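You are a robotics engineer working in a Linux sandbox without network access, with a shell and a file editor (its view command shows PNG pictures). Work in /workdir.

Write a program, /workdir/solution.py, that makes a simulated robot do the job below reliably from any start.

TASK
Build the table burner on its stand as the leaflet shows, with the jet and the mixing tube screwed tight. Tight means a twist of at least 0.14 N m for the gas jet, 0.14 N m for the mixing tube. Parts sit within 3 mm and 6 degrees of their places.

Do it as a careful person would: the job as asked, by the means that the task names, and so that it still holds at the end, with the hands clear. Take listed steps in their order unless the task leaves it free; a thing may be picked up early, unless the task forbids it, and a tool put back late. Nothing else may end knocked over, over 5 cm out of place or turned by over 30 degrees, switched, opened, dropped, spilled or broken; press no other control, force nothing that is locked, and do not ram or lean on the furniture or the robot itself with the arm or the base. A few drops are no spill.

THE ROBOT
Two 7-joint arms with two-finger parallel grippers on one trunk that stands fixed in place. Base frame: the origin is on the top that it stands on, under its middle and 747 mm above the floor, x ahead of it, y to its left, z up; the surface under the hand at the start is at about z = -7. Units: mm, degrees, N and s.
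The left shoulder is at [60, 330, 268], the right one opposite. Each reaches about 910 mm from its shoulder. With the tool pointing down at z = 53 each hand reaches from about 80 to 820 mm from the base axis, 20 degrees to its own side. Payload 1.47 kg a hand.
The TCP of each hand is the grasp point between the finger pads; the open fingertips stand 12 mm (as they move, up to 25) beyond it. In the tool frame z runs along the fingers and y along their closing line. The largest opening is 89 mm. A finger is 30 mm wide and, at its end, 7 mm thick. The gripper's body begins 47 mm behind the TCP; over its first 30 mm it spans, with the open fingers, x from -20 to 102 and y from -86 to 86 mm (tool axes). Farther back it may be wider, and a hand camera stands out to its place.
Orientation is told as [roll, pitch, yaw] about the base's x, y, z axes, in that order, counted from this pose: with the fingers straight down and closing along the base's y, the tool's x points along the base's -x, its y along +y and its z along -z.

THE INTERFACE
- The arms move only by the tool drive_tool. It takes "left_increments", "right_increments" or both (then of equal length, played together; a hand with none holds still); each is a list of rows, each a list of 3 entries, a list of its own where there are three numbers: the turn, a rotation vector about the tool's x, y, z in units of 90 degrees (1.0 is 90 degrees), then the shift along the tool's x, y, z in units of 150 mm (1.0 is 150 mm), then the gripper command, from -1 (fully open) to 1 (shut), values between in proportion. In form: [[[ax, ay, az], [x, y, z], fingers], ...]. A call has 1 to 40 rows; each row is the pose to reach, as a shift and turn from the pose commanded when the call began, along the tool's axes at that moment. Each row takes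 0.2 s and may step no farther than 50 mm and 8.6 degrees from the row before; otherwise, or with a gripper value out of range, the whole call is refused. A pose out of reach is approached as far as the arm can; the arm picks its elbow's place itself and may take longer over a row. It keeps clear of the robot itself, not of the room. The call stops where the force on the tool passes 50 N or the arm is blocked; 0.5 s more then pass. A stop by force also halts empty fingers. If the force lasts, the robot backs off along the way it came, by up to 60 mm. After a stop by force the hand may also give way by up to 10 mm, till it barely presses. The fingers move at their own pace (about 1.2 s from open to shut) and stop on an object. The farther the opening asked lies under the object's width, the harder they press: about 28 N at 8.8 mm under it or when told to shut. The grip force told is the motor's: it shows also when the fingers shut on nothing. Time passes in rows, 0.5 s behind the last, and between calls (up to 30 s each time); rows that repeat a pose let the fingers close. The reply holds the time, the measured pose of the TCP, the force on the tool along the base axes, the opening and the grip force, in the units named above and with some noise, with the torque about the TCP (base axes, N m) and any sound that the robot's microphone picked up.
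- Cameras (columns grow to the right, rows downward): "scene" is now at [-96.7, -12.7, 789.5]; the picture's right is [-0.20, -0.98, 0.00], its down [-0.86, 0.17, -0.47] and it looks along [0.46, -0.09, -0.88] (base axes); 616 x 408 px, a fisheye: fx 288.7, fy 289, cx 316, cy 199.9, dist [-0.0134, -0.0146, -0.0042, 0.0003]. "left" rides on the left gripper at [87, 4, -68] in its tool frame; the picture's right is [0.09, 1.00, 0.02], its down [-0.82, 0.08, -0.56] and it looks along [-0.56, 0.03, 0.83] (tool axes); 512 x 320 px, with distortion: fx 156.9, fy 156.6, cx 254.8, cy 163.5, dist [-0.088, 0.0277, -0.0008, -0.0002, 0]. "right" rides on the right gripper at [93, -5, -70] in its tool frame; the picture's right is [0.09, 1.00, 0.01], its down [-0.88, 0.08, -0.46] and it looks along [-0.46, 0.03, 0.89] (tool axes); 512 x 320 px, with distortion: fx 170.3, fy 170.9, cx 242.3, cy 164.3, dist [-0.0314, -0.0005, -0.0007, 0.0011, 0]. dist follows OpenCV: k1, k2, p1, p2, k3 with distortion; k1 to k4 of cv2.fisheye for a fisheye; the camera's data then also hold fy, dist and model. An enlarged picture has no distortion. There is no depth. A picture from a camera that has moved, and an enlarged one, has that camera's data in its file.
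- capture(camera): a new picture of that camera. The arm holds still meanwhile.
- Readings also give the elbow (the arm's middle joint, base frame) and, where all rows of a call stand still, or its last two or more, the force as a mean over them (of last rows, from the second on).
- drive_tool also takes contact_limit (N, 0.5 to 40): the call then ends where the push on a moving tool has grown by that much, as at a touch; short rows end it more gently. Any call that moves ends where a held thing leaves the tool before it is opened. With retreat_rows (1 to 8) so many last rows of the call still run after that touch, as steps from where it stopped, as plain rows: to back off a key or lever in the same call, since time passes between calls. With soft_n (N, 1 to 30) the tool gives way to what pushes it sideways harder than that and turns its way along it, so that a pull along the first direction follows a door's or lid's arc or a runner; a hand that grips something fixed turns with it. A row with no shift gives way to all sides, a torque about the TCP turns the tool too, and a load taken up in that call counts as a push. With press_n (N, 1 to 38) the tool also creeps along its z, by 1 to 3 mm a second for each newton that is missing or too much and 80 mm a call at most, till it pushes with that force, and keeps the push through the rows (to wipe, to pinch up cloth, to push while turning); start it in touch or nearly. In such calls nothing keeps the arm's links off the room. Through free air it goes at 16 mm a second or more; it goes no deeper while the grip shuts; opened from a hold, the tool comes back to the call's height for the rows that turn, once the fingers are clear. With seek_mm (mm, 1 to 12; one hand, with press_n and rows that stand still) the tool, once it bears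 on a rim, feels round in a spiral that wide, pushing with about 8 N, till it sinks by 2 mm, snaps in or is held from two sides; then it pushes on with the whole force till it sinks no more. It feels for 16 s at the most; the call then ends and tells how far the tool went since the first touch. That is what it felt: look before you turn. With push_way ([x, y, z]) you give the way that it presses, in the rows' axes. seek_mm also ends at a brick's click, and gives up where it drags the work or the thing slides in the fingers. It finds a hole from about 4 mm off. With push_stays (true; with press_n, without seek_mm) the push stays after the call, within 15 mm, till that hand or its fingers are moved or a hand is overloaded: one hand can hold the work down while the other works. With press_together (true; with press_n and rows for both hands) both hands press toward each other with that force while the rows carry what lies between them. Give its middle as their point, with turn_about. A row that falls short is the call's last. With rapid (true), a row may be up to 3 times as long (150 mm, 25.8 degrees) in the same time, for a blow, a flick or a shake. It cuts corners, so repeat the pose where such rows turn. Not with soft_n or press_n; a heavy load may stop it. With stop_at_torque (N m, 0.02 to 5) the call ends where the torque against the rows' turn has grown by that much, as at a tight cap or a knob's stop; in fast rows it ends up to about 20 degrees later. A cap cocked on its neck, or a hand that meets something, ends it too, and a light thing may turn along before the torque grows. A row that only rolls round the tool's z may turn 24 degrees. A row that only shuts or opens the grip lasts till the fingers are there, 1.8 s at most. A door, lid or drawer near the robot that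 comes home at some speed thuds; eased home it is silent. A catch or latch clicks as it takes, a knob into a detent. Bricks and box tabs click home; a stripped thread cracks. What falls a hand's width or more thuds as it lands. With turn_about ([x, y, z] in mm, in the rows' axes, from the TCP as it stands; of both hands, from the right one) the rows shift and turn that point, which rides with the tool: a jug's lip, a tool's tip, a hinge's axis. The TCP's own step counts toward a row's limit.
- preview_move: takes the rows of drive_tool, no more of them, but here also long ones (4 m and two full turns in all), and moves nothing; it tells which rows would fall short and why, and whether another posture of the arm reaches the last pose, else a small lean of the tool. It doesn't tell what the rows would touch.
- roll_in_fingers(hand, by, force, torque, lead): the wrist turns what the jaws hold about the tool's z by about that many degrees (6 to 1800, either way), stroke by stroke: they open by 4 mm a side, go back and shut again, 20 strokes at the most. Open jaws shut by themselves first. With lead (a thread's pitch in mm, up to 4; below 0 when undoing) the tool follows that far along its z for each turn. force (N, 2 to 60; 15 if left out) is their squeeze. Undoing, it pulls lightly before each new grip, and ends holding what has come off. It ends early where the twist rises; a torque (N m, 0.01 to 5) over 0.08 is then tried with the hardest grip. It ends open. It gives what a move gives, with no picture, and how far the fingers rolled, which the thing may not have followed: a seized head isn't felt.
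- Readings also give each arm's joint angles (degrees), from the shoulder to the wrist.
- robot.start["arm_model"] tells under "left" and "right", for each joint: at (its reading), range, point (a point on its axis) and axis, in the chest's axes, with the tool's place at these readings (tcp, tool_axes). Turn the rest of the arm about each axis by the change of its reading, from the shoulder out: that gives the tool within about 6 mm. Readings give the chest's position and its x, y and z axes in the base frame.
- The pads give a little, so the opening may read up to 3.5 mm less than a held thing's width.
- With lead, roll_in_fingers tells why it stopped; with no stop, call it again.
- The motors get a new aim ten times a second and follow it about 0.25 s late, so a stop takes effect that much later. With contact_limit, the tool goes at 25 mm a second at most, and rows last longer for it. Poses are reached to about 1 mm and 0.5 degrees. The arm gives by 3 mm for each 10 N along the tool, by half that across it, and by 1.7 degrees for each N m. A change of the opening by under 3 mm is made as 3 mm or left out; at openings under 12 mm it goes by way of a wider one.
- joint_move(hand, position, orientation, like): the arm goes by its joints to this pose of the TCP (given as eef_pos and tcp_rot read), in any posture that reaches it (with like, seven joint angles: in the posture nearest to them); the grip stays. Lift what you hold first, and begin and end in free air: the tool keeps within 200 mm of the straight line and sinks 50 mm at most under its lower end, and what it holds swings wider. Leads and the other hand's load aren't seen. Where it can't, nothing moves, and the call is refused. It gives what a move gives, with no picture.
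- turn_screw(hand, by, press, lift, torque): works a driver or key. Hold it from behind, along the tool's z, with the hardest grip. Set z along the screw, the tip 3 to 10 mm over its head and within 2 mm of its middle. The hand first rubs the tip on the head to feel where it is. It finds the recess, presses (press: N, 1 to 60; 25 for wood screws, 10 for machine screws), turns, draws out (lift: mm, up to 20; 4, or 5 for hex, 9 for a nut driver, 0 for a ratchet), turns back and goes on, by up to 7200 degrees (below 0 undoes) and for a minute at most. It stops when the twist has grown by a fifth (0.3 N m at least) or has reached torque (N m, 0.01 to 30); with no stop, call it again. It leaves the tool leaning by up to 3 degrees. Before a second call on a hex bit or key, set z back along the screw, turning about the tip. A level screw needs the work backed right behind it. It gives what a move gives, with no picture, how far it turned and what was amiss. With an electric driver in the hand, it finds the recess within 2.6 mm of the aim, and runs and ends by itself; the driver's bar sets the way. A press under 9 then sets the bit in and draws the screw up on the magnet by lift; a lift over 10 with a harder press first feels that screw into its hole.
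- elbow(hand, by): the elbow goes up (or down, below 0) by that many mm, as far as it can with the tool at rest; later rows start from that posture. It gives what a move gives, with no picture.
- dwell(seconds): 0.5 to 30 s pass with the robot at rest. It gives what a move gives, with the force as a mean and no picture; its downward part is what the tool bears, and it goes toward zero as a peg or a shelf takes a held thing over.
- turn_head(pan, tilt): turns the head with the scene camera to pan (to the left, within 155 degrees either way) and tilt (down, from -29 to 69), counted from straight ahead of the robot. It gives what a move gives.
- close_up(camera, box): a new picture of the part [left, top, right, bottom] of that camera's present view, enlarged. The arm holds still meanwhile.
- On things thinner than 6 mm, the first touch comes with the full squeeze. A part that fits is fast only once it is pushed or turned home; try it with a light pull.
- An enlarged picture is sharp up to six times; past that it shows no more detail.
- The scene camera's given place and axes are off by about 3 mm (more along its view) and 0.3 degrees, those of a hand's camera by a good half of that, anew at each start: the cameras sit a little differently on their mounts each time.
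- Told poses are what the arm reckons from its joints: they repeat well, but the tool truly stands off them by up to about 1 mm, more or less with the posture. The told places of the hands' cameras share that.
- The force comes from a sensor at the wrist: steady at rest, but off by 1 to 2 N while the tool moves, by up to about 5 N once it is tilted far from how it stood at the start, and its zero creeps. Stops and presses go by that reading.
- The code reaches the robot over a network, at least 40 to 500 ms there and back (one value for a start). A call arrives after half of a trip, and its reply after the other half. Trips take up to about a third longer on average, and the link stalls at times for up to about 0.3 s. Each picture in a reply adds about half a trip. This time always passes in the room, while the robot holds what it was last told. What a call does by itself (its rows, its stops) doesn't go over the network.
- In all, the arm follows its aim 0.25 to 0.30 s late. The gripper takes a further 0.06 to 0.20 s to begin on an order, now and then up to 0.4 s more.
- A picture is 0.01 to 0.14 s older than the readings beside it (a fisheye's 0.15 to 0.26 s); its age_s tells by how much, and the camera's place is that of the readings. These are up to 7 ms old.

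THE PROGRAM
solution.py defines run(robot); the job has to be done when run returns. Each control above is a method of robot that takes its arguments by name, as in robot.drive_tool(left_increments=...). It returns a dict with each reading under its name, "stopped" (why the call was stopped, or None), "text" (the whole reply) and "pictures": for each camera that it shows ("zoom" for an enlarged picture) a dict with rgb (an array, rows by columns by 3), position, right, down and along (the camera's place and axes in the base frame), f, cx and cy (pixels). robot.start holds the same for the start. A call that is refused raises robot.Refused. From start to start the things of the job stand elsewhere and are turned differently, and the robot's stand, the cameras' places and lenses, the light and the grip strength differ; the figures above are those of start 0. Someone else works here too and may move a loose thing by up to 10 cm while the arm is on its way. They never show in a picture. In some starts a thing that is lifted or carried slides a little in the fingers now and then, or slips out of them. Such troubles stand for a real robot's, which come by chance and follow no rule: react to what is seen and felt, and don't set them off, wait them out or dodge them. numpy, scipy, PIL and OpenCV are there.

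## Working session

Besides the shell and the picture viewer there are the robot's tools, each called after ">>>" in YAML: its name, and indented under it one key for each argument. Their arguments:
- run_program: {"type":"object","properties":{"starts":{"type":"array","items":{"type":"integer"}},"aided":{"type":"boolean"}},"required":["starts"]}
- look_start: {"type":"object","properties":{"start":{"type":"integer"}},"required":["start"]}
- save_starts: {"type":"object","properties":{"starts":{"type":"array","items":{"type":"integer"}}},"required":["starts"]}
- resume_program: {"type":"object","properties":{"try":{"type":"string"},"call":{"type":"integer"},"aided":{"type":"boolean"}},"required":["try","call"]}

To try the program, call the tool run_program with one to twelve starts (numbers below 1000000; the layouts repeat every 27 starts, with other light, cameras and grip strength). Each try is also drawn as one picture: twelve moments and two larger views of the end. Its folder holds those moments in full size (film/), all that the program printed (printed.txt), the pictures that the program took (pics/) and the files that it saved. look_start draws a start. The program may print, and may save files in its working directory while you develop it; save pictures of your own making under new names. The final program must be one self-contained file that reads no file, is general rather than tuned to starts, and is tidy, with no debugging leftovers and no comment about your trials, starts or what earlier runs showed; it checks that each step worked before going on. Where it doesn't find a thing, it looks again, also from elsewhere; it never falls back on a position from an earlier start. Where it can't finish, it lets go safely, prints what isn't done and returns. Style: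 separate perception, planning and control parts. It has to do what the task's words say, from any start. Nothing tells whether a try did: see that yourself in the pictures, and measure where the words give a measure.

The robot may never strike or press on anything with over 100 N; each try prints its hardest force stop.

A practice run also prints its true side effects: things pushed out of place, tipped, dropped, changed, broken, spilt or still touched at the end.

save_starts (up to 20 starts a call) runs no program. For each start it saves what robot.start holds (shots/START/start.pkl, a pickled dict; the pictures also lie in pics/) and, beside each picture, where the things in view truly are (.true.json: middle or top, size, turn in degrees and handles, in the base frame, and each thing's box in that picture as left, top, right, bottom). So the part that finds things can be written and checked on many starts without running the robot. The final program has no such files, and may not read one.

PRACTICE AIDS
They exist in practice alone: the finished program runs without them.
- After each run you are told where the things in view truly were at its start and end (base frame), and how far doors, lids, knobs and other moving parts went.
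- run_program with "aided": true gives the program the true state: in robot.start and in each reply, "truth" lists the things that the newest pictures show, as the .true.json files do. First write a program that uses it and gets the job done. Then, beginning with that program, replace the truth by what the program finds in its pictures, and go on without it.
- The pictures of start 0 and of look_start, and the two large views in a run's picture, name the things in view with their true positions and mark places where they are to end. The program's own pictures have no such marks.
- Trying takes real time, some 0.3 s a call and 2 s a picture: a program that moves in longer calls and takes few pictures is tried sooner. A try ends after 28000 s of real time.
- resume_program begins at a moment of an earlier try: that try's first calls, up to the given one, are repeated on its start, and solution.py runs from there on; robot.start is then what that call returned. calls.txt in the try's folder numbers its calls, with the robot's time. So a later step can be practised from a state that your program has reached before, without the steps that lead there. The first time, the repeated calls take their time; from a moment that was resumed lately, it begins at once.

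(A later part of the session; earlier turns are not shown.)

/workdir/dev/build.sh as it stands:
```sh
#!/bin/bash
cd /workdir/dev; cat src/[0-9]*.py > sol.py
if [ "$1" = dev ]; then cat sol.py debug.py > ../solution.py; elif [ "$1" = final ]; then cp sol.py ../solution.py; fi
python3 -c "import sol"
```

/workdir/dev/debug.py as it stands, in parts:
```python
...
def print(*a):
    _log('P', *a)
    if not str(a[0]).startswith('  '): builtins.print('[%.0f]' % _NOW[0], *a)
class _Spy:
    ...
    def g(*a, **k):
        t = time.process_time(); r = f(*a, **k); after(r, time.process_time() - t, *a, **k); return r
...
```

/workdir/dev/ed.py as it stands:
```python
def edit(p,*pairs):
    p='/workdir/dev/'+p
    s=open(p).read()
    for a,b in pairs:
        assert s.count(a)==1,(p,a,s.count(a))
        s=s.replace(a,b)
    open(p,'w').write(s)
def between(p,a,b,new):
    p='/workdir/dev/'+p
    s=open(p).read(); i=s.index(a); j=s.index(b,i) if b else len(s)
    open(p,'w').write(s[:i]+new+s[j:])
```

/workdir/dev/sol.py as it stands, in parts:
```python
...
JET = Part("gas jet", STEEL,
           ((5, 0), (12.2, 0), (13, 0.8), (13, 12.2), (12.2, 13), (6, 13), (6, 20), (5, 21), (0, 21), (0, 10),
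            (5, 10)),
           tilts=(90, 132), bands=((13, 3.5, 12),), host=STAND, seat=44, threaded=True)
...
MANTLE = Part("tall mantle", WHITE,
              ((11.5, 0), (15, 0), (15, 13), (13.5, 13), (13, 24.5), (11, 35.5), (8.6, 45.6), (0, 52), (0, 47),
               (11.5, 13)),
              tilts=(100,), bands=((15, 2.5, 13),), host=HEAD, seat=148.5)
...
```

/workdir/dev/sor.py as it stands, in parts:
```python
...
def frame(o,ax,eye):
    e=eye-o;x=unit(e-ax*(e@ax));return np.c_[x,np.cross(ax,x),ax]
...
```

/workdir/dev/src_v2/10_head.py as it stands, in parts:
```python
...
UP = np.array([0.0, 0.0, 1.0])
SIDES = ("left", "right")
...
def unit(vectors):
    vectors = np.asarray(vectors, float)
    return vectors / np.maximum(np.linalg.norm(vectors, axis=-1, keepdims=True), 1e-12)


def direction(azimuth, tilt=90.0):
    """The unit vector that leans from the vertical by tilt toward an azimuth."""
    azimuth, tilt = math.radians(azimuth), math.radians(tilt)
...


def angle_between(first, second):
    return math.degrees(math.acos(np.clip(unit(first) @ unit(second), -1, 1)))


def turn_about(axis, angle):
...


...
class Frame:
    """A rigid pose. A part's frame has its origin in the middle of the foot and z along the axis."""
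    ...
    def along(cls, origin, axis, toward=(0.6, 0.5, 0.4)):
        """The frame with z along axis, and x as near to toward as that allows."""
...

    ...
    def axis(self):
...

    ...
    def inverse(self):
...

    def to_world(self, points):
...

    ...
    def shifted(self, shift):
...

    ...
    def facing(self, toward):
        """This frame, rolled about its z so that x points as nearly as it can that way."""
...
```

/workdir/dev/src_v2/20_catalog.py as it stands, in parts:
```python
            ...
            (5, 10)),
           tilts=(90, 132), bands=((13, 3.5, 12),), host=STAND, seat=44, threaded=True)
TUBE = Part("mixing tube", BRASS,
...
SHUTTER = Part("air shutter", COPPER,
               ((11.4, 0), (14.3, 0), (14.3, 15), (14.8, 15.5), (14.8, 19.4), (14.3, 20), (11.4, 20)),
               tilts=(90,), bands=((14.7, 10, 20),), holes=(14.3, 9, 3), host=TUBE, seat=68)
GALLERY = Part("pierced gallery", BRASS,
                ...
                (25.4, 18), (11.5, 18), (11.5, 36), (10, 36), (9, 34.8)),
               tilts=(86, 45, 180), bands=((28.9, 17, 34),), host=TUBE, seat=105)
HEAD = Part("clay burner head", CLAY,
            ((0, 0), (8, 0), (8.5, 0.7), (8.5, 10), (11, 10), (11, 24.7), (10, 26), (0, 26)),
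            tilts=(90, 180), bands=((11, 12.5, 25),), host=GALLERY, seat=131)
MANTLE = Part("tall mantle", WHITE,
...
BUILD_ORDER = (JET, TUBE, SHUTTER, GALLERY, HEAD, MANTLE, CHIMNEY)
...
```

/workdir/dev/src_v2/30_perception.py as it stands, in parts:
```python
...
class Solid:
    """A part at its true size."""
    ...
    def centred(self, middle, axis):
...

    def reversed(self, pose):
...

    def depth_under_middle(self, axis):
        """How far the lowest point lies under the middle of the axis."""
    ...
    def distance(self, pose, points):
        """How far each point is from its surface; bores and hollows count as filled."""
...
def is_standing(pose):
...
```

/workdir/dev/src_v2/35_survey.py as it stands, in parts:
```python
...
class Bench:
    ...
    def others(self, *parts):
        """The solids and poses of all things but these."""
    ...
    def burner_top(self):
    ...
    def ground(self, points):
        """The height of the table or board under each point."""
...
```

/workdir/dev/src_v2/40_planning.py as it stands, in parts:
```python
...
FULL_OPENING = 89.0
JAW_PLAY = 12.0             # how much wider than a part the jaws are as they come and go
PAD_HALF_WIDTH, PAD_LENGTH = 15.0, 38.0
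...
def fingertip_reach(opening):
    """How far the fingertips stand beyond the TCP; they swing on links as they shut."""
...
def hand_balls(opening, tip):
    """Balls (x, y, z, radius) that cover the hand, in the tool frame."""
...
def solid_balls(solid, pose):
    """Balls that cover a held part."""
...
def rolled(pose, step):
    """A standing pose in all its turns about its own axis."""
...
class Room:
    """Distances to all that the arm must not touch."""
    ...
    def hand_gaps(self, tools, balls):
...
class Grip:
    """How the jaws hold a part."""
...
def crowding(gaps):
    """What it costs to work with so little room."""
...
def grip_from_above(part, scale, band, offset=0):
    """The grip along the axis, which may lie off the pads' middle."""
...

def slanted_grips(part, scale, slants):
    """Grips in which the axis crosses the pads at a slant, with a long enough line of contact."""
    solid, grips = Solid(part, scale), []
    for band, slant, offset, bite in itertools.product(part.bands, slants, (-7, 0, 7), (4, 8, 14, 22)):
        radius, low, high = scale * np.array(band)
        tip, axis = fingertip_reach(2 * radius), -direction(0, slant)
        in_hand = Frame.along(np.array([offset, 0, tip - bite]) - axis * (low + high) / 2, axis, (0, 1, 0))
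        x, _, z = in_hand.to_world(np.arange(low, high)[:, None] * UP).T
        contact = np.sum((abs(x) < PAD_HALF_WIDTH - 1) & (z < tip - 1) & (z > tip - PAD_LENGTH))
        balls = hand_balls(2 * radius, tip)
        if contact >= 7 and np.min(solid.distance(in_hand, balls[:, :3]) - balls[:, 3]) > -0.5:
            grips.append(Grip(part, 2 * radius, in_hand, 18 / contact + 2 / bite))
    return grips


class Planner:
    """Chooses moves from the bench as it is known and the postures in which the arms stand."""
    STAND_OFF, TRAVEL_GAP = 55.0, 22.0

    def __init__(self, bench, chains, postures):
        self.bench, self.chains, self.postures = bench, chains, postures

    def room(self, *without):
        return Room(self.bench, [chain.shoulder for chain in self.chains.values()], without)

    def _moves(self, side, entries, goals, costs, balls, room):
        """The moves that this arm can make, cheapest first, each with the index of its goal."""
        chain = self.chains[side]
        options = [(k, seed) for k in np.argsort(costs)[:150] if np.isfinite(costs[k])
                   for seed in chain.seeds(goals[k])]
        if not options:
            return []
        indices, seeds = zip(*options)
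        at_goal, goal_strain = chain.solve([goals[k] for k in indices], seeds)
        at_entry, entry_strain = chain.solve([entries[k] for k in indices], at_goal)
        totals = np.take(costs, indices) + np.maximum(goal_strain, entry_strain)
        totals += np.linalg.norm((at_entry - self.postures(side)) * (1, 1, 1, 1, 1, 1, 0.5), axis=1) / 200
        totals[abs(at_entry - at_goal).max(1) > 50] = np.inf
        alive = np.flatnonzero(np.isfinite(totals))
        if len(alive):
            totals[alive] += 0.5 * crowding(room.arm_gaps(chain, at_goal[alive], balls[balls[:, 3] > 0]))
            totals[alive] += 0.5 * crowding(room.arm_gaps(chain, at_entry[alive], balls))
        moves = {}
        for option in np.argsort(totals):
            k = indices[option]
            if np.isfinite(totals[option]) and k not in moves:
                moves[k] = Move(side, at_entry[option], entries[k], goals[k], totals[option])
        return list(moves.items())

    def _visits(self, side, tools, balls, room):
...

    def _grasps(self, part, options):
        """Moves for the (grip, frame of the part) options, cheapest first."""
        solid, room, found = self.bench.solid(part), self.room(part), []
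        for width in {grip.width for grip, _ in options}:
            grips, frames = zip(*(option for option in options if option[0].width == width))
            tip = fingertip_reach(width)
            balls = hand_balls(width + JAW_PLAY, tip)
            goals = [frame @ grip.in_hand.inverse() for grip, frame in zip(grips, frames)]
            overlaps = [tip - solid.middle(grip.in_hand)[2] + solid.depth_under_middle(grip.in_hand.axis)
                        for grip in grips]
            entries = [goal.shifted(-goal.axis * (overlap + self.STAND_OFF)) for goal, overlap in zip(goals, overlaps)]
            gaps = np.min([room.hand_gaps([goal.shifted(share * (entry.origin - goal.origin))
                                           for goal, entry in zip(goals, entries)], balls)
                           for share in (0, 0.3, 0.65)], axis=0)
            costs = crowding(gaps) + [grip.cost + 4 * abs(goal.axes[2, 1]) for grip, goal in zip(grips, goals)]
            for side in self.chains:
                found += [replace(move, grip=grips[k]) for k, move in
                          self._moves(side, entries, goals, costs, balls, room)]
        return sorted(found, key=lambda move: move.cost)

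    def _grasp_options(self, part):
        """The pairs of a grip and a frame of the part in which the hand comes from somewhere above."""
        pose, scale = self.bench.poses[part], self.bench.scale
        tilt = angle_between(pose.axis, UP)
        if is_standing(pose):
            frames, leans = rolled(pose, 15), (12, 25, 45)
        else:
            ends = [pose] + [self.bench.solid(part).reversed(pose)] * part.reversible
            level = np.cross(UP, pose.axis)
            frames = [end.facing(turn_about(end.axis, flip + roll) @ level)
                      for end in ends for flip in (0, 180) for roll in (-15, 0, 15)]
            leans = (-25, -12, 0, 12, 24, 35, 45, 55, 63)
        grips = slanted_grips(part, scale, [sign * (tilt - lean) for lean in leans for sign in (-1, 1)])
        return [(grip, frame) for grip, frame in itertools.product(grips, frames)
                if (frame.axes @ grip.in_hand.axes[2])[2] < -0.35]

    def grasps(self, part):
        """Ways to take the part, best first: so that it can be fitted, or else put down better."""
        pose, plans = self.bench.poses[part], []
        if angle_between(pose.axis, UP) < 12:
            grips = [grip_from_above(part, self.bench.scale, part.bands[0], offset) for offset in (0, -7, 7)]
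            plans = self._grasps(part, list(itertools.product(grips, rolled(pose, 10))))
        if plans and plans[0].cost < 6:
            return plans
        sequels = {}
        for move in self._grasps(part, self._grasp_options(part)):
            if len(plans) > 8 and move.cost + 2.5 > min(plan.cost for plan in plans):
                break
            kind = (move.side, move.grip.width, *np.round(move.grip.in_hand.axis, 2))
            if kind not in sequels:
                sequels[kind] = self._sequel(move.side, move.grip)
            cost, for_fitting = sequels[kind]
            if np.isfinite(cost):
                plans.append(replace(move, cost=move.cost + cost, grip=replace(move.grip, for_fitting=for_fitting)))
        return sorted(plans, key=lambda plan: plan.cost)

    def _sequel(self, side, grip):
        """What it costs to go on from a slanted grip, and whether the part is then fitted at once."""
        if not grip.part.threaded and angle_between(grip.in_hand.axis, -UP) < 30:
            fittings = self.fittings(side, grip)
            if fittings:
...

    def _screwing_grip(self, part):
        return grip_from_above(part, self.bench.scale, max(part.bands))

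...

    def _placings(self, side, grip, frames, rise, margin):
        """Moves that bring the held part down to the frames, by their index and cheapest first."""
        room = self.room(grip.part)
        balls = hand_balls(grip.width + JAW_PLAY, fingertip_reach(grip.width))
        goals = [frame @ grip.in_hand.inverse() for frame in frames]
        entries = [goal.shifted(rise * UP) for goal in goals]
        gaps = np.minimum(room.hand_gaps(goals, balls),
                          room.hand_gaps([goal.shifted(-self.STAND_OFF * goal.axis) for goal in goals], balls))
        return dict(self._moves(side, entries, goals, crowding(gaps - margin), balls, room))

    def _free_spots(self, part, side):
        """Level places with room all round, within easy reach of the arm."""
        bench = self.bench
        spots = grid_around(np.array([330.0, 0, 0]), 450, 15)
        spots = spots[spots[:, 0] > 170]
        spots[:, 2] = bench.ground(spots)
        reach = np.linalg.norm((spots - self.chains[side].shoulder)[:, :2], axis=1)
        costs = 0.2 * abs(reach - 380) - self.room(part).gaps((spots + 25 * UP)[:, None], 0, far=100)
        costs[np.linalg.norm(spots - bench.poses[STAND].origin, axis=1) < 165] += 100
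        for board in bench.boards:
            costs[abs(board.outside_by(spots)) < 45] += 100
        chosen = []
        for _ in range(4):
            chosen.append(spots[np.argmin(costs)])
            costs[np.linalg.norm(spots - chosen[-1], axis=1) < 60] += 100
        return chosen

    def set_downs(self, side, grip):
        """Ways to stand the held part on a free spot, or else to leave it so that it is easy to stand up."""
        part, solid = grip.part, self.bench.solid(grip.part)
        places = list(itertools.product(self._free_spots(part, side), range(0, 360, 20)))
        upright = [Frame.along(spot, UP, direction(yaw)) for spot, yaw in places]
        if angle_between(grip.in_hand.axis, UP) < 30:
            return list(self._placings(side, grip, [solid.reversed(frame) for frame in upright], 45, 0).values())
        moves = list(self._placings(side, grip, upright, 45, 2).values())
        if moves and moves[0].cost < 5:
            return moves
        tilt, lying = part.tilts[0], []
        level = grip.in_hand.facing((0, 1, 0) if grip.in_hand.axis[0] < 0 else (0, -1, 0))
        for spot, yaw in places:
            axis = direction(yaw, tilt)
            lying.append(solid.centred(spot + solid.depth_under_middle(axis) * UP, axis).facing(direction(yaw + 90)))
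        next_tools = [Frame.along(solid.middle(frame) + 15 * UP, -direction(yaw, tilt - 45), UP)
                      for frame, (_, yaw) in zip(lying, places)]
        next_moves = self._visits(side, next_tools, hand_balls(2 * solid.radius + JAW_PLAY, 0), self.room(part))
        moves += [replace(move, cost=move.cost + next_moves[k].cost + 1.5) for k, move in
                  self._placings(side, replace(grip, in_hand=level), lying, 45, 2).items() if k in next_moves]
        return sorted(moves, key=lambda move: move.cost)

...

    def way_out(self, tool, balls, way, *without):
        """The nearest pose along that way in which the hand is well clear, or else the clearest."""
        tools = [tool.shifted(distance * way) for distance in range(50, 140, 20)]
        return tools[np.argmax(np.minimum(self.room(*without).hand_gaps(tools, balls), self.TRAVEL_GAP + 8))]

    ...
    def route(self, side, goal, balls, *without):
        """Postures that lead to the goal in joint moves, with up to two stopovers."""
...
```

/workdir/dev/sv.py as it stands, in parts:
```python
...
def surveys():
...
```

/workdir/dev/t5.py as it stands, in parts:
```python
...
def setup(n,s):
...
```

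```bash
cd /workdir/dev; cat > /tmp/e1.py <<'E'
import sys; sys.path.insert(0,'/workdir/dev')
from ed import edit, between
P='src/40_planning.py'
edit('src/20_catalog.py',("((11.4, 0), (14.3, 0), (14.3, 15), (14.8, 15.5), (14.8, 19.4), (14.3, 20), (11.4, 20))","((11.5, 0), (14.4, 0), (14.4, 15), (14.9, 15.5), (14.9, 19.4), (14.4, 20), (11.5, 20))"),("holes=(14.3, 9, 3)","holes=(14.4, 9, 3)"))
edit(P,('''class Planner:
''','''def endwise_grips(part, solid, pose):
    """Grips on the two ends of a lying part, for where there is no room at its sides."""
    tilt, way = angle_between(pose.axis, UP), unit(pose.axis * (1, 1, 0))
    ahead, behind = (solid.depth_under_middle(direction(0, 90 + sign * tilt)) for sign in (1, -1))
    width, centre = ahead + behind, solid.middle(pose) + way * (ahead - behind) / 2
    grips = []
    for sign, lean, offset, bite in itertools.product((-1, 1), (-25, 0, 25), (-7, 0, 7), (3, 8)):
        tool = Frame.along(centre, turn_about(way, lean) @ -UP, sign * np.cross(way, UP))
        tool = tool.shifted(tool.axes @ (offset, 0, bite - fingertip_reach(min(width, FULL_OPENING))))
        grips.append(Grip(part, width, tool.inverse() @ pose, 4 + 0.15 * abs(offset) + 2 / bite))
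    return grips if width + JAW_PLAY < FULL_OPENING else []


class Planner:
'''),
('''        self.bench, self.chains, self.postures = bench, chains, postures
''','''        self.bench, self.chains, self.postures = bench, chains, postures
        self._places = {}
'''),
('''        options = [(k, seed) for k in np.argsort(costs)[:150] if np.isfinite(costs[k])
''','''        options = [(k, seed) for k in np.argsort(costs)[:most] if np.isfinite(costs[k])
'''),
("def _moves(self, side, entries, goals, costs, balls, room):","def _moves(self, side, entries, goals, costs, balls, room, most=None):"),
('''            for side in self.chains:
                found +=''','''            cheapest = {tuple(np.round(goals[k].axes, 2).flat): k for k in np.argsort(-costs)}
            costs[np.setdiff1d(range(len(costs)), list(cheapest.values()))] = np.inf
            for side in self.chains:
                found +='''),
)
between(P,"    def _grasp_options","    def _screwing_grip",'''    def _grasp_options(self, part):
        """The pairs of a grip and a frame of the part in which the hand comes from somewhere above."""
        pose, solid = self.bench.poses[part], self.bench.solid(part)
        if is_standing(pose):
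            frames, leans, options = rolled(pose, 15), (12, 25, 45), []
        else:
            frames = [end.facing(turn_about(end.axis, flip + roll) @ np.cross(UP, pose.axis))
                      for end in [pose] + [solid.reversed(pose)] * part.reversible
                      for flip in (0, 180) for roll in (-15, 0, 15)]
            leans = (-25, -12, 0, 12, 24, 35, 45, 55, 63)
            options = [(grip, pose) for grip in endwise_grips(part, solid, pose)]
        slants = [sign * (angle_between(pose.axis, UP) - lean) for lean in leans for sign in (-1, 1)]
        options += itertools.product(slanted_grips(part, self.bench.scale, slants), frames)
        return [(grip, frame) for grip, frame in options if (frame.axes @ grip.in_hand.axes[2])[2] < -0.35]

    def grasps(self, part):
        """Ways to take the part, best first: so that it can be fitted, or else put down better."""
        pose, plans = self.bench.poses[part], []
        if angle_between(pose.axis, UP) < 12:
            grips = [grip_from_above(part, self.bench.scale, part.bands[0], offset) for offset in (0, -7, 7)]
            plans = self._grasps(part, list(itertools.product(grips, rolled(pose, 10))))
        if plans and plans[0].cost < 6:
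            return plans
        sequels = {}
        for move in self._grasps(part, self._grasp_options(part)):
            if len(plans) > 8 and move.cost + 3 > min(plan.cost for plan in plans):
                break
            kind = (move.side, move.grip.width, *np.round(move.grip.in_hand.axis, 2))
            if kind not in sequels:
                sequels[kind] = self._sequel(move.side, move.grip)
            cost, for_fitting = sequels[kind]
            if np.isfinite(cost):
                plans.append(replace(move, cost=move.cost + cost, grip=replace(move.grip, for_fitting=for_fitting)))
        return sorted(plans, key=lambda plan: plan.cost)

    def _sequel(self, side, grip):
        """What it costs to go on from a slanted grip, and whether the part is then fitted at once."""
        if not grip.part.threaded and angle_between(grip.in_hand.axis, -UP) < 30:
            fittings = self.fittings(side, grip)
            if fittings:
                return fittings[0].cost, True
        return min((move.cost for move in self.set_downs(side, grip)), default=np.inf), False

''')
between(P,"    def _placings","    def _free_spots",'''    def _placings(self, side, grip, frames, rise, margin, further_costs=0.0):
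        """Moves that bring the held part down to any of the frames, cheapest first."""
        room = self.room(grip.part)
        balls = hand_balls(grip.width + JAW_PLAY, fingertip_reach(grip.width))
        goals = [frame @ grip.in_hand.inverse() for frame in frames]
        entries = [goal.shifted(rise * UP) for goal in goals]
        gaps = np.minimum(room.hand_gaps(goals, balls),
                          room.hand_gaps([goal.shifted(-self.STAND_OFF * goal.axis) for goal in goals], balls))
        costs = crowding(gaps - margin) + further_costs
        return [move for _, move in self._moves(side, entries, goals, costs, balls, room, most=100)]

''')
between(P,"    def set_downs","    def way_out",'''    def _resting_places(self, part, side):
        """Frames in which the part may be left, with x as far up as can be, and what it costs to go on from each."""
        solid, frames, next_tools, delays = self.bench.solid(part), [], [], []
        attitudes = ((0, 0, 0), (part.tilts[0], part.tilts[0] - 45, 6), (180, 45, 16))
        for spot, yaw, (tilt, lean, delay) in itertools.product(self._free_spots(part, side), range(0, 360, 20),
                                                                attitudes):
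            middle = spot + solid.depth_under_middle(direction(yaw, tilt)) * UP
            frames.append(solid.centred(middle, direction(yaw, tilt)).facing(direction(yaw, tilt - 90)))
            next_tools.append(Frame.along(middle + 15 * UP, -direction(yaw, lean), direction(yaw, lean - 90)))
            delays.append(delay)
        next_moves = self._visits(side, next_tools, hand_balls(2 * solid.radius + JAW_PLAY, 0), self.room(part))
        return [(frames[k], delays[k] + move.cost) for k, move in next_moves.items()]

    def set_downs(self, side, grip):
        """Ways to stand the held part on a free spot, or else to leave it so that it is easy to stand up."""
        key = (grip.part, side, *(pose for _, pose in self.bench.others(grip.part)))
        if key not in self._places:
            self._places[key] = self._resting_places(grip.part, side)
        grip = replace(grip, in_hand=grip.in_hand.facing((1e-3, 0, -1)))
        places = [place for place in self._places[key] if (place[0].axes @ grip.in_hand.axes[2])[2] < 0]
        if not places:
            return []
        frames, costs = zip(*places)
        return self._placings(side, grip, frames, 45, 2, costs)

    def fittings(self, side, grip, toward=None):
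        """Ways to lower the held part onto its seat; with toward, so that one of its holes faces that way."""
        seat = Frame(self.bench.seat(grip.part))
        frames = rolled(seat, 10)
        if toward is not None:
            frames = [seat.facing(turn_about(UP, angle) @ toward) for angle in range(0, 360, 90)]
        return self._placings(side, grip, frames, self.bench.burner_top() + 25 - seat.origin[2], -8)

''')
E
python3 /tmp/e1.py; ./build.sh
cat > t6.py <<'E'
# planner chain simulation: layouts' own poses (mode 0) or random drops (mode 1)
from t5 import *
def chain(b,P,q,part):
    out=[];q0=dict(q)
    for k in range(5):
        t=time.time();ms=P.grasps(part);t=time.time()-t
        m=None
        for c in ms[:8]:
            try: P.route(c.side,c.posture,hand_balls(89,12));m=c;break
            except Setback: pass
        if m is None: out.append(f'NONE({len(ms)})');break
        ew='E' if abs(m.grip.in_hand.axis[1])>.3 else ''
        out.append(f'{m.side[0]}{ew} c{m.cost:.1f} w{m.grip.width:.0f} s{angle_between(m.grip.in_hand.axis,-UP):.0f} l{angle_between(m.goal.axis,-UP)*np.sign(m.goal.axes[2,0]+1e-3):.0f} {t:.0f}s')
        if m.grip.for_fitting: break
        q[m.side]=m.posture
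        sd=P.set_downs(m.side,m.grip)
        if not sd: out.append('NOSD');break
        b.poses[part]=sd[0].goal@m.grip.in_hand;q[m.side]=sd[0].posture
        out[-1]+=f' >{angle_between(b.poses[part].axis,UP):.0f}({sd[0].cost:.1f})'
    else: out.append('LOOP')
    q.update(q0);return ' | '.join(out)
if __name__=='__main__':
  rng=np.random.default_rng(int(sys.argv[1]))
  for n,s in itertools.islice(surveys(),int(sys.argv[1]),None,2):
    b,P,q=setup(n,s)
    if sys.argv[2]=='0':
      for part in BUILD_ORDER:
        if not is_standing(b.poses[part]): print(n,part.name[-7:],chain(b,P,q,part),flush=True)
        b.poses[part]=Frame(b.seat(part));b.built.append(part)
    else:
        i=rng.integers(7);part=BUILD_ORDER[i];so=b.solid(part)
        for p in BUILD_ORDER[:i]: b.poses[p]=Frame(b.seat(p));b.built.append(p)
        while 1:
            tilt=rng.choice(part.tilts+((180,) if part is SHUTTER else ()));a=direction(rng.uniform(0,360),tilt)
            c=np.array([rng.uniform(120,600),rng.uniform(-550,550),0.]);c[2]=b.ground(c)+so.depth_under_middle(a)+.3
            pose=so.centred(c,a)
            if P.room(part).gaps(solid_balls(so,pose.shifted(2*UP))[None,:,:3],0)[0]>0: break
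        b.poses[part]=pose
        print(n,part.name[-7:],c,tilt,chain(b,P,q,part),flush=True)
E
export OMP_NUM_THREADS=1 OPENBLAS_NUM_THREADS=1; (python3 t6.py 0 0 > o0.txt 2>&1 &  python3 t6.py 1 0 > o1.txt 2>&1; wait); cat o0.txt o1.txt
```

```text
0 ng tube l c9.8 w17 s35 l63 2s >0(2.5) | l c1.2 w23 s0 l0 0s
3 ng tube l c8.5 w16 s78 l-24 5s >0(4.0) | r c1.5 w22 s0 l0 0s
5 ng tube l c9.2 w23 s31 l55 2s >0(2.7) | l c0.9 w23 s0 l0 0s
7 ng tube r c13.5 w23 s98 l0 3s >98(9.6) | r c10.1 w16 s86 l-12 3s >0(5.6) | r c2.2 w23 s0 l0 0s
9 ng tube r c13.2 w22 s113 l-12 4s >98(9.8) | r c7.3 w22 s35 l63 3s >0(3.4) | r c1.1 w22 s0 l0 0s
11 ng tube r c8.1 w23 s35 l55 3s >0(2.6) | r c0.9 w23 s0 l0 0s
42 ng tube l c13.5 w30 s110 l-12 4s >98(9.0) | l c9.9 w16 s86 l-12 3s >0(4.3) | l c1.4 w22 s0 l0 0s
42 gallery l c5.3 w57 s10 l-35 2s
45 ng tube l c13.3 w23 s110 l-12 3s >98(10.1) | r c8.9 w17 s86 l-12 4s >0(4.1) | r c1.2 w23 s0 l0 0s
47 ng tube l c13.5 w16 s43 l55 3s >0(2.9) | l c1.0 w22 s0 l0 0s
50 ng tube l c7.7 w17 s85 l-24 2s >0(3.7) | l c1.4 w23 s0 l0 0s
52 ng tube l c14.7 w21 s98 l-15 3s >98(9.5) | l c12.0 w21 s98 l0 2s >98(9.4) | l c12.0 w21 s98 l0 2s >98(9.4) | l c12.0 w21 s98 l0 2s >98(9.4) | l c12.0 w21 s98 l0 2s >98(9.4) | LOOP
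1 ng tube l c7.5 w17 s78 l-24 2s >0(3.7) | r c1.2 w23 s0 l0 0s
1 gallery l c4.2 w60 s10 l-35 2s
4 ng tube l c6.4 w16 s44 l35 2s >0(2.6) | l c1.1 w21 s0 l0 0s
6 ng tube l c13.1 w30 s85 l-24 5s >98(9.2) | l c10.0 w22 s74 l-24 3s >0(4.1) | l c1.2 w22 s0 l0 0s
6 chimney r c6.2 w50 s66 l24 1s >0(2.8) | r c1.0 w50 s0 l0 0s
8 ng tube l c13.2 w15 s98 l0 4s >98(9.5) | l c11.5 w21 s98 l0 3s >98(9.1) | l c11.5 w21 s98 l0 3s >98(9.1) | l c11.5 w21 s98 l0 3s >98(9.1) | l c11.5 w21 s98 l0 3s >98(9.1) | LOOP
10 ng tube r c8.2 w23 s43 l55 3s >0(3.6) | r c1.4 w23 s0 l0 0s
10 chimney l c6.8 w52 s45 l45 2s >0(2.5) | l c1.1 w52 s0 l0 0s
13 ng tube l c14.7 w21 s98 l15 2s >98(9.2) | l c11.2 w15 s98 l0 2s >98(8.8) | l c11.2 w15 s98 l0 2s >98(8.8) | l c11.2 w15 s98 l0 2s >98(8.8) | l c11.2 w15 s98 l0 2s >98(8.8) | LOOP
13 gallery l c6.8 w55 s33 l15 2s >0(2.5) | l c1.1 w55 s0 l0 0s
13 er head l c13.3 w21 s102 l12 2s >90(9.4) | l c11.5 w21 s90 l0 1s >90(8.6) | l c11.3 w21 s90 l0 1s >90(8.6) | l c11.3 w21 s90 l0 1s >90(8.6) | l c11.3 w21 s90 l0 1s >90(8.6) | LOOP
43 ng tube r c10.1 w21 s32 l55 3s >0(2.7) | r c0.8 w21 s0 l0 0s
43 chimney l c5.9 w47 s55 l35 2s >0(2.4) | r c1.0 w47 s0 l0 0s
46 ng tube r c10.7 w21 s35 l63 5s >0(3.0) | r c0.9 w21 s0 l0 0s
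46 chimney l c7.9 w46 s66 l28 2s >0(2.6) | l c1.2 w46 s0 l0 0s
49 ng tube r c14.4 w24 s110 l12 3s >98(10.6) | r c11.4 w17 s98 l0 3s >98(9.0) | r c11.3 w17 s98 l0 2s >98(9.0) | r c11.3 w17 s98 l0 2s >98(9.0) | r c11.3 w17 s98 l0 2s >98(9.0) | LOOP
51 ng tube l c12.6 w16 s43 l55 4s >0(3.3) | r c1.1 w22 s0 l0 0s
53 ng tube r c12.8 w16 s98 l0 5s >98(9.5) | r c11.2 w16 s98 l0 3s >98(8.8) | r c11.2 w16 s98 l0 3s >98(8.8) | r c11.2 w16 s98 l0 3s >98(8.8) | r c11.2 w16 s98 l0 3s >98(8.8) | LOOP
```

```bash
cd /workdir/dev; cat > /tmp/e2.py <<'E'
import sys; sys.path.insert(0,'/workdir/dev')
from ed import edit, between
P='src/40_planning.py'
between(P,"def slanted_grips","def endwise_grips",'''def floor_crowding(solid, grip, up):
    """The crowding of the hand by a floor under the held part; up is given in the tool frame."""
    balls = hand_balls(grip.width + JAW_PLAY, fingertip_reach(grip.width))
    depth = solid.depth_under_middle(direction(0, angle_between(grip.in_hand.axis, up)))
    gap = np.min((balls[:, :3] - solid.middle(grip.in_hand)) @ up - balls[:, 3]) + depth
    return float(crowding(Room.FLOOR_GAIN * gap))


def slanted_grips(part, scale, slant):
    """Grips in which the axis crosses the pads at a slant, with a long enough line of contact."""
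    solid, axis = Solid(part, scale), -direction(0, slant)
    for band, offset, bite in itertools.product(part.bands, (-7, 0, 7), (4, 8, 14, 22)):
        radius, low, high = scale * np.array(band)
        tip = fingertip_reach(2 * radius)
        in_hand = Frame.along(np.array([offset, 0, tip - bite]) - axis * (low + high) / 2, axis, (1e-3, 0, -1))
        x, _, z = in_hand.to_world(np.arange(low, high)[:, None] * UP).T
        contact = np.sum((abs(x) < PAD_HALF_WIDTH - 1) & (z < tip - 1) & (z > tip - PAD_LENGTH))
        balls = hand_balls(2 * radius, tip)
        if contact >= 7 and np.min(solid.distance(in_hand, balls[:, :3]) - balls[:, 3]) > -0.5:
            grip = Grip(part, 2 * radius, in_hand, 18 / contact + 2 / bite)
            yield replace(grip, cost=grip.cost + (abs(slant) < 90) * min(0.5 * floor_crowding(solid, grip, axis), 4))


def righting_grips(part, scale):
    """For several leans of the hand, the best grip in which to take the lying part and stand it up."""
    for lean, sign in itertools.product((12, 24, 45, 55, 63), (-1, 1)):
        up = -direction(0, -sign * lean)
        yield from sorted(slanted_grips(part, scale, sign * (part.tilts[0] - lean)),
                          key=lambda grip: grip.cost + floor_crowding(Solid(part, scale), grip, up))[:1]


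''')
edit(P,("def _grasps(self, part, options):","def _grasps(self, part, options, sides=SIDES):"),
("            for side in self.chains:\n                found","            for side in sides:\n                found"),
("{tuple(np.round(goals[k].axes, 2).flat): k for k","{(frames[k], *np.round(goals[k].axes, 2).flat): k for k"),
('''            frames = [end.facing(turn_about(end.axis, flip + roll) @ np.cross(UP, pose.axis))
                      for end in [pose] + [solid.reversed(pose)] * part.reversible
                      for flip in (0, 180) for roll in (-15, 0, 15)]
''','''            frames = [end.facing(turn_about(end.axis, flip + roll) @ UP)
                      for end in [pose] + [solid.reversed(pose)] * part.reversible
                      for flip in (0, 180) for roll in (-15, 0, 15)]
'''),
('''        slants = [sign * (angle_between(pose.axis, UP) - lean) for lean in leans for sign in (-1, 1)]
        options += itertools.product(slanted_grips(part, self.bench.scale, slants), frames)
''','''        for lean, sign in itertools.product(leans, (-1, 1)):
            slant = sign * (angle_between(pose.axis, UP) - lean)
            options += itertools.product(slanted_grips(part, self.bench.scale, slant), frames)
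'''))
between(P,"    def _resting_places","    def fittings",'''    def _resting_places(self, part, side):
        """Frames in which the part may be left on a free spot, and what it costs to go on from each."""
        solid, scale, spots = self.bench.solid(part), self.bench.scale, self._free_spots(part, side)
        standing, grip = [], grip_from_above(part, scale, part.bands[0])
        for frames in (rolled(Frame(spot), 20) for spot in spots):
            for move in self._grasps(part, [(grip, frame) for frame in frames])[:1]:
                standing += [(frame, move.cost) for frame in frames]
        places = standing + [(solid.reversed(frame), cost + 30) for frame, cost in standing]
        lying = [solid.centred(spot + solid.depth_under_middle(axis) * UP, axis).facing(UP)
                 for spot in spots for axis in (direction(yaw, part.tilts[0]) for yaw in range(0, 360, 20))]
        for grip in righting_grips(part, scale):
            for onward in self._leavings(side, grip, standing)[:1]:
                places += [(move.goal @ grip.in_hand, move.cost + onward.cost + 1)
                           for move in self._grasps(part, [(grip, frame) for frame in lying], [side])[:30]]
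        return places

    def _leavings(self, side, grip, places):
        """Moves that leave the held part in any of the places, with the hand on the side that its x points to."""
        grip = replace(grip, in_hand=grip.in_hand.facing((1e-3, 0, -1)))
        places = [(frame, cost) for frame, cost in places if (frame.axes @ grip.in_hand.axes[2])[2] < 0]
        if not places:
            return []
        frames, costs = zip(*places)
        return self._placings(side, grip, frames, 45, 2, costs)

    def set_downs(self, side, grip):
        """Ways to stand the held part on a free spot, or else to leave it so that it is easy to stand up."""
        key = (grip.part, side, *(pose for _, pose in self.bench.others(grip.part)))
        if key not in self._places:
            self._places[key] = self._resting_places(grip.part, side)
        return self._leavings(side, grip, self._places[key])

''')
E
python3 /tmp/e2.py; ./build.sh
export OMP_NUM_THREADS=1 OPENBLAS_NUM_THREADS=1; (python3 t6.py 0 0 > o0.txt 2>&1 &  python3 t6.py 1 0 > o1.txt 2>&1; wait); cat o0.txt o1.txt | sed 's/ | . c[0-9.]* w.. s0 l0 0s//'
```

```text
0 ng tube l c9.8 w17 s35 l63 4s >0(2.5)
3 ng tube l c8.1 w16 s78 l-24 7s >0(3.6)
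5 ng tube l c9.2 w23 s31 l55 4s >0(2.5)
7 ng tube r c13.8 w23 s98 l0 5s >98(10.0) | r c6.9 w23 s35 l63 3s >0(2.5)
9 ng tube r c13.0 w22 s113 l-12 8s >98(9.6) | r c6.6 w22 s35 l63 3s >0(2.7)
11 ng tube r c8.1 w23 s35 l55 6s >0(2.5)
42 ng tube l c14.5 w30 s110 l-12 9s >98(10.0) | l c7.3 w22 s35 l63 3s >0(2.8)
42 gallery l c5.3 w57 s10 l-35 5s
45 ng tube l c13.5 w23 s110 l-12 4s >98(10.3) | l c7.0 w23 s35 l63 6s >0(2.9)
47 ng tube l c13.3 w16 s43 l55 5s >0(2.7)
50 ng tube l c7.7 w17 s85 l-24 5s >0(3.6)
52 ng tube l c16.8 w21 s98 l-15 4s >98(11.8) | l c8.4 w21 s35 l63 2s >0(3.0)
1 ng tube l c7.0 w17 s78 l-24 5s >0(3.3)
1 gallery l c4.3 w60 s18 l-27 3s
4 ng tube l c6.5 w16 s44 l-35 4s >0(2.8)
6 ng tube l c13.8 w30 s97 l-12 10s >98(9.8) | l c7.1 w22 s35 l63 3s >0(2.5)
6 chimney r c5.7 w50 s66 l24 3s >0(2.2)
8 ng tube l c13.9 w15 s98 l0 5s >98(10.3) | l c7.2 w21 s35 l63 2s >0(2.7)
10 ng tube r c9.2 w17 s86 l-12 6s >0(5.2)
10 chimney l c6.6 w52 s45 l45 6s >0(2.3)
13 ng tube l c16.9 w21 s98 l15 4s >98(11.4) | l c8.3 w21 s35 l63 2s >0(3.0)
13 gallery l c5.7 w55 s21 l24 5s
13 er head l c17.0 w21 s102 l12 4s >90(13.1) | l c10.9 w21 s27 l63 2s
43 ng tube r c10.1 w21 s32 l55 4s >0(2.6)
43 chimney l c5.8 w47 s55 l35 4s >0(2.1)
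46 ng tube r c10.8 w21 s35 l63 5s >0(2.9)
46 chimney l c7.7 w46 s66 l28 6s >0(2.3)
49 ng tube l c14.0 w24 s98 l15 9s >98(9.3) | l c6.6 w24 s35 l63 5s >0(2.5)
51 ng tube l c10.4 w16 s86 l-19 7s >0(4.6)
53 ng tube r c12.8 w16 s86 l-12 10s >0(7.2)
```

```bash
cd /workdir/dev; export OMP_NUM_THREADS=1 OPENBLAS_NUM_THREADS=1; (python3 t6.py 0 1 > o0.txt 2>&1 &  python3 t6.py 1 1 > o1.txt 2>&1; wait); cat o0.txt o1.txt | sed 's/ | . c[0-9.]* w.. s0 l0 0s//'
```

```text
0  mantle [ 140. -532.    7.] 100 r c49.9 w32 s100 l15 1s >180(37.5) | r c36.9 w32 s155 l-25 2s >180(32.9) | r c35.1 w32 s155 l-25 2s >180(32.9) | r c35.1 w32 s155 l-25 2s >180(32.9) | r c35.1 w32 s155 l-25 2s >180(32.9) | LOOP
3 er head [569. 347.  12.] 180 l c40.4 w22 s168 l-12 2s >180(34.8) | l c39.5 w22 s168 l-12 1s >180(34.6) | l c39.5 w22 s168 l-12 1s >180(34.6) | l c39.5 w22 s168 l-12 1s >180(34.6) | l c39.5 w22 s168 l-12 1s >180(34.6) | LOOP
5 er head [136. 253.  12.] 90 r c9.6 w23 s35 l55 3s >0(3.3)
7  mantle [431. 127.   4.] 100 l c39.0 w31 s112 l-12 2s >180(34.5) | l c36.1 w31 s155 l25 2s >180(33.1) | l c35.7 w31 s155 l25 1s >180(33.1) | l c35.7 w31 s155 l25 1s >180(33.1) | l c35.7 w31 s155 l25 1s >180(33.1) | LOOP
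9 ng tube [ 372. -209.    9.] 110 r c14.0 w22 s98 l12 7s >98(9.8) | r c6.7 w22 s35 l63 3s >0(2.7)
11 gas jet [ 547. -300.    5.] 132 r c37.8 w28 s120 l12 2s >180(33.5) | r c36.8 w28 s135 l45 1s >180(33.0) | r c36.7 w28 s168 l12 1s >180(33.1) | r c36.3 w28 s168 l12 2s >180(33.1) | r c36.3 w28 s168 l12 1s >180(33.1) | LOOP
42 shutter [520. 316.   4.] 180 NONE(0)
45 er head [ 148. -180.    5.] 90 lE c28.4 w27 s90 l25 2s >90(12.0) | l c8.9 w23 s35 l55 3s >0(3.5)
47 ng tube [ 502. -296.   17.] 80 r c19.5 w22 s68 l-19 3s >0(4.0)
50 ng tube [324. 132.  25.] 80 r c6.0 w17 s68 l-12 5s >0(3.3)
52 chimney [359.  32.  20.] 90 r c6.2 w46 s66 l-24 5s >0(3.4)
1 gallery [189. 494.  19.] 45 l c4.3 w60 s10 l-35 1s
4 ng tube [ 313. -326.   22.] 98 l c18.7 w21 s110 l-19 4s >98(10.9) | l c7.0 w21 s35 l63 2s >0(2.9)
6 gallery [582. 247.  29.] 86 lE c22.4 w38 s86 l-25 2s >86(7.7) | l c5.3 w59 s62 l-24 2s >0(3.1)
8 shutter [197. 517.   9.] 180 NONE(0)
10 shutter [139.  31.  13.] 90 rE c17.3 w21 s90 l-25 4s >90(10.7) | r c7.6 w31 s66 l-24 1s >0(3.6)
13 er head [428. 388.  16.] 180 l c41.9 w21 s168 l-12 3s >180(35.8) | l c41.3 w21 s168 l-12 1s >180(35.6) | l c41.3 w21 s168 l-12 1s >180(35.6) | l c41.3 w21 s168 l-12 1s >180(35.6) | l c41.3 w21 s168 l-12 1s >180(35.6) | LOOP
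43 gallery [ 481. -387.   15.] 45 r c6.1 w55 s33 l12 3s >0(2.3)
46 gallery [ 498. -339.   16.] 180 r c15.3 w54 s155 l-25 5s >86(10.9) | r c6.0 w54 s62 l-24 1s >0(3.6)
49 gallery [159. 391.  19.] 180 NONE(0)
51 er head [ 347. -249.   20.] 180 l c40.9 w22 s168 l-12 4s >180(35.1) | l c39.9 w22 s168 l-12 1s >180(34.8) | l c39.9 w22 s168 l-12 1s >180(34.8) | l c39.9 w22 s168 l-12 2s >180(34.8) | l c39.9 w22 s168 l-12 2s >180(34.8) | LOOP
53 chimney [223. 153.  18.] 90 l c5.0 w51 s66 l-24 6s >0(2.8)
```

```bash
cd /workdir/dev; cat > /tmp/e3.py <<'E'
import sys; sys.path.insert(0,'/workdir/dev')
from ed import edit, between
P='src/40_planning.py'
between(P,"def floor_crowding","def slanted_grips",'''def floor_gap(solid, grip, up):
    """How far the hand stays over a floor on which the held part rests; up is given in the tool frame."""
    balls = hand_balls(grip.width + JAW_PLAY, fingertip_reach(grip.width))
    depth = solid.depth_under_middle(direction(0, angle_between(grip.in_hand.axis, up)))
    return np.min((balls[:, :3] - solid.middle(grip.in_hand)) @ up - balls[:, 3]) + depth


def release_height(gap):
    """How far over the floor a part has to be let go, where the fingers reach lower than it does."""
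    return np.clip(1.5 - gap, 0, 6)


''')
edit(P,("itertools.product(part.bands, (-7, 0, 7), (4, 8, 14, 22))","itertools.product(part.bands, (-10, -5, 0, 5, 10), (4, 8, 14, 22))"),
('''            yield replace(grip, cost=grip.cost + (abs(slant) < 90) * min(0.5 * floor_crowding(solid, grip, axis), 4))
''','''            grip.cost += 0.4 * (abs(slant) < 90) * release_height(floor_gap(solid, grip, axis) - 1)
            yield grip
'''),
('''    for lean, sign in itertools.product((12, 24, 45, 55, 63), (-1, 1)):
''','''    solid = Solid(part, scale)
    for lean, sign in itertools.product((12, 24, 45, 55, 63), (-1, 1)):
'''),
("grip.cost + floor_crowding(Solid(part, scale), grip, up))","grip.cost + crowding(Room.FLOOR_GAIN * floor_gap(solid, grip, up)))"),
("rolled(pose, 15), (12, 25, 45), []","rolled(pose, 20), (12, 25, 45, 63), []"),
('''        entries = [goal.shifted(rise * UP) for goal in goals]
''','''        drops = release_height(np.array([np.min(goal.to_world(balls[:, :3])[:, 2] - balls[:, 3]) for goal in goals])
                               - self.bench.ground(np.array([frame.origin for frame in frames])))
        goals = [goal.shifted(drop * UP) for goal, drop in zip(goals, drops)]
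        entries = [goal.shifted(rise * UP) for goal in goals]
'''),
("crowding(gaps - margin) + further_costs","crowding(gaps - margin) + 0.4 * drops + further_costs"),
)
edit('src/20_catalog.py',("bands=((14.7, 10, 20),)","bands=((14.8, 10, 20), (14.5, 1, 14))"),
("bands=((11, 12.5, 25),)","bands=((11, 12.5, 25), (8.5, 1, 10))"),("tilts=(90, 132)","tilts=(90, 135)"),
("bands=((28.9, 17, 34),)","bands=((28.9, 17, 34), (11.5, 1, 12))"))
E
python3 /tmp/e3.py; ./build.sh
export OMP_NUM_THREADS=1 OPENBLAS_NUM_THREADS=1; (python3 t6.py 0 1 > o0.txt 2>&1 &  python3 t6.py 1 1 > o1.txt 2>&1; wait); cat o0.txt o1.txt | sed 's/ | . c[0-9.]* w.. s0 l0 0s//'
```

```text
0  mantle [ 140. -532.    7.] 100 r c51.3 w32 s100 l15 2s >180(37.7) | r c36.9 w32 s155 l-25 4s >180(32.9) | r c35.1 w32 s155 l-25 2s >180(32.9) | r c35.1 w32 s155 l-25 3s >180(32.9) | r c35.1 w32 s155 l-25 2s >180(32.9) | LOOP
3 er head [569. 347.  12.] 180 l c23.1 w22 s117 l63 7s >90(16.0) | l c7.4 w22 s66 l-24 3s >0(4.0)
5 er head [136. 253.  12.] 90 r c11.1 w23 s35 l55 5s >0(5.1)
7  mantle [431. 127.   4.] 100 l c39.1 w31 s112 l-12 3s >180(34.5) | l c36.1 w31 s155 l25 2s >180(33.1) | l c35.7 w31 s155 l25 2s >180(33.1) | l c35.7 w31 s155 l25 2s >180(33.1) | l c35.7 w31 s155 l25 2s >180(33.1) | LOOP
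9 ng tube [ 372. -209.    9.] 110 r c13.9 w22 s122 l-12 10s >98(10.7) | r c7.8 w16 s43 l55 7s >0(2.6)
11 gas jet [ 547. -300.    5.] 135 r c37.7 w28 s123 l12 4s >180(33.5) | r c36.5 w28 s135 l45 2s >180(33.1) | r c36.4 w28 s135 l45 2s >180(33.1) | r c36.4 w28 s135 l45 2s >180(33.1) | r c36.4 w28 s135 l45 2s >180(33.1) | LOOP
42 shutter [520. 316.   4.] 180 l c21.0 w29 s117 l63 7s >90(16.1) | l c7.3 w29 s66 l-24 3s >0(3.8)
45 er head [ 148. -180.    5.] 90 l c16.8 w18 s90 l0 4s >90(11.2) | l c10.1 w23 s35 l55 7s >0(5.2)
47 ng tube [ 502. -296.   17.] 80 r c18.9 w22 s68 l-19 5s >0(4.1)
50 ng tube [324. 132.  25.] 80 r c5.9 w17 s68 l-12 7s >0(3.3)
52 chimney [359.  32.  20.] 90 r c6.2 w46 s66 l-24 7s >0(3.4)
1 gallery [189. 494.  19.] 45 l c4.1 w60 s10 l-35 1s
4 ng tube [ 313. -326.   22.] 98 l c18.3 w21 s110 l-19 7s >98(10.7) | l c7.6 w16 s63 l-35 5s >0(3.2)
6 gallery [582. 247.  29.] 86 l c17.0 w23 s111 l29 4s >86(8.2) | l c5.2 w59 s62 l-24 3s >0(3.3)
8 shutter [197. 517.   9.] 180 l c21.5 w28 s117 l63 6s >90(16.9) | l c7.8 w29 s66 l-24 3s >0(4.1)
10 shutter [139.  31.  13.] 90 rE c17.1 w21 s90 l-25 7s >90(10.4) | r c7.4 w31 s66 l-24 2s >0(3.8)
13 er head [428. 388.  16.] 180 l c20.0 w16 s155 l-25 6s >90(15.5) | r c14.8 w21 s90 l0 4s >90(11.3) | r c9.1 w21 s27 l63 2s
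43 gallery [ 481. -387.   15.] 45 r c5.9 w55 s21 l24 4s
46 gallery [ 498. -339.   16.] 180 l c14.1 w22 s117 l63 10s >86(9.4) | l c6.0 w54 s62 l-24 3s >0(3.3)
49 gallery [159. 391.  19.] 180 l c13.0 w62 s117 l63 6s >86(8.8) | l c5.8 w62 s41 l45 3s >0(2.9)
51 er head [ 347. -249.   20.] 180 l c25.5 w22 s117 l63 7s >90(16.2) | l c7.4 w22 s66 l-24 3s >0(4.0)
53 chimney [223. 153.  18.] 90 l c4.9 w51 s66 l-24 8s >0(2.8)
```

```bash
cd /workdir/dev; cat > /tmp/a.py <<'E'
import sys; sys.path.insert(0,'/workdir/dev')
from sol import *
for part in (JET,MANTLE):
  so=Solid(part,1.0)
  for lean in (12,18,24,30,35,45):
    for sign in (-1,1):
        up=-direction(0,-sign*lean)
        gs=list(slanted_grips(part,1.0,sign*(part.tilts[0]-lean)))
        r=sorted([(round(floor_gap(so,g,g.in_hand.axis),1),round(floor_gap(so,g,up),1),round(g.cost,1)) for g in gs if floor_gap(so,g,up)>0.5],reverse=True)[:3]
        print(part.name,lean,'camup' if up[0]>0 else 'down',len(gs),[tuple(map(float,x)) for x in r])
E
python3 /tmp/a.py
```

```text
gas jet 12 down 20 [(-10.1, 3.9, 5.2), (-15.0, 4.9, 4.9), (-15.9, 1.0, 4.6)]
gas jet 12 camup 20 [(-77.9, 3.9, 5.2), (-82.8, 4.9, 4.9), (-83.6, 1.0, 4.6)]
gas jet 18 down 20 [(1.8, 1.5, 3.0), (-3.0, 3.0, 4.7), (-7.8, 4.6, 4.9)]
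gas jet 18 camup 20 [(-67.2, 1.5, 5.2), (-72.0, 3.0, 4.9), (-76.7, 4.6, 4.9)]
gas jet 24 down 20 [(-3.0, 1.2, 4.7), (-7.6, 3.2, 4.9), (-12.1, 5.3, 4.9)]
gas jet 24 camup 20 [(-60.6, 1.2, 4.9), (-65.1, 3.2, 4.9), (-69.7, 5.3, 4.9)]
gas jet 30 down 20 [(-7.2, 2.0, 4.9), (-11.6, 4.5, 4.9), (-13.6, 1.1, 4.6)]
gas jet 30 camup 20 [(-53.0, 2.0, 4.9), (-57.4, 4.5, 4.9), (-59.4, 1.1, 4.6)]
gas jet 35 down 20 [(-6.8, 1.1, 4.9), (-10.9, 4.0, 4.9), (-13.2, 0.7, 4.6)]
gas jet 35 camup 20 [(-42.7, 1.1, 4.9), (-46.8, 4.0, 4.9), (-49.1, 0.7, 4.6)]
gas jet 45 down 20 []
gas jet 45 camup 20 [(-25.0, 3.1, 5.2), (-28.5, 6.6, 5.2), (-31.4, 3.8, 4.6)]
tall mantle 12 down 20 [(-35.2, 6.6, 4.9), (-35.3, 2.7, 4.6), (-40.2, 7.6, 4.5)]
tall mantle 12 camup 20 [(-94.2, 6.6, 4.9), (-94.4, 2.7, 4.6), (-99.2, 7.6, 4.5)]
tall mantle 18 down 20 [(-20.1, 4.2, 4.9), (-25.0, 5.7, 4.5), (-25.6, 1.9, 4.3)]
tall mantle 18 camup 20 [(-84.7, 4.2, 4.9), (-89.7, 5.7, 4.5), (-90.2, 1.9, 4.3)]
tall mantle 24 down 20 [(-5.3, 1.9, 4.9), (-10.2, 3.9, 4.5), (-15.0, 6.0, 4.5)]
tall mantle 24 camup 20 [(-74.4, 1.9, 4.9), (-79.3, 3.9, 4.5), (-84.2, 6.0, 4.5)]
tall mantle 30 down 20 [(-3.0, 2.2, 4.3), (-7.7, 4.7, 4.5), (-9.1, 1.3, 4.3)]
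tall mantle 30 camup 20 [(-68.3, 2.2, 4.5), (-73.0, 4.7, 4.5), (-74.4, 1.3, 4.3)]
tall mantle 35 down 20 [(-3.0, 1.0, 4.3), (-7.5, 3.8, 4.5), (-9.2, 0.6, 4.3)]
tall mantle 35 camup 20 [(-58.7, 1.0, 4.5), (-63.2, 3.8, 4.5), (-64.9, 0.6, 4.3)]
tall mantle 45 down 20 []
tall mantle 45 camup 20 [(-42.8, 2.3, 4.7), (-46.9, 5.8, 4.7), (-49.2, 3.0, 4.3)]
```

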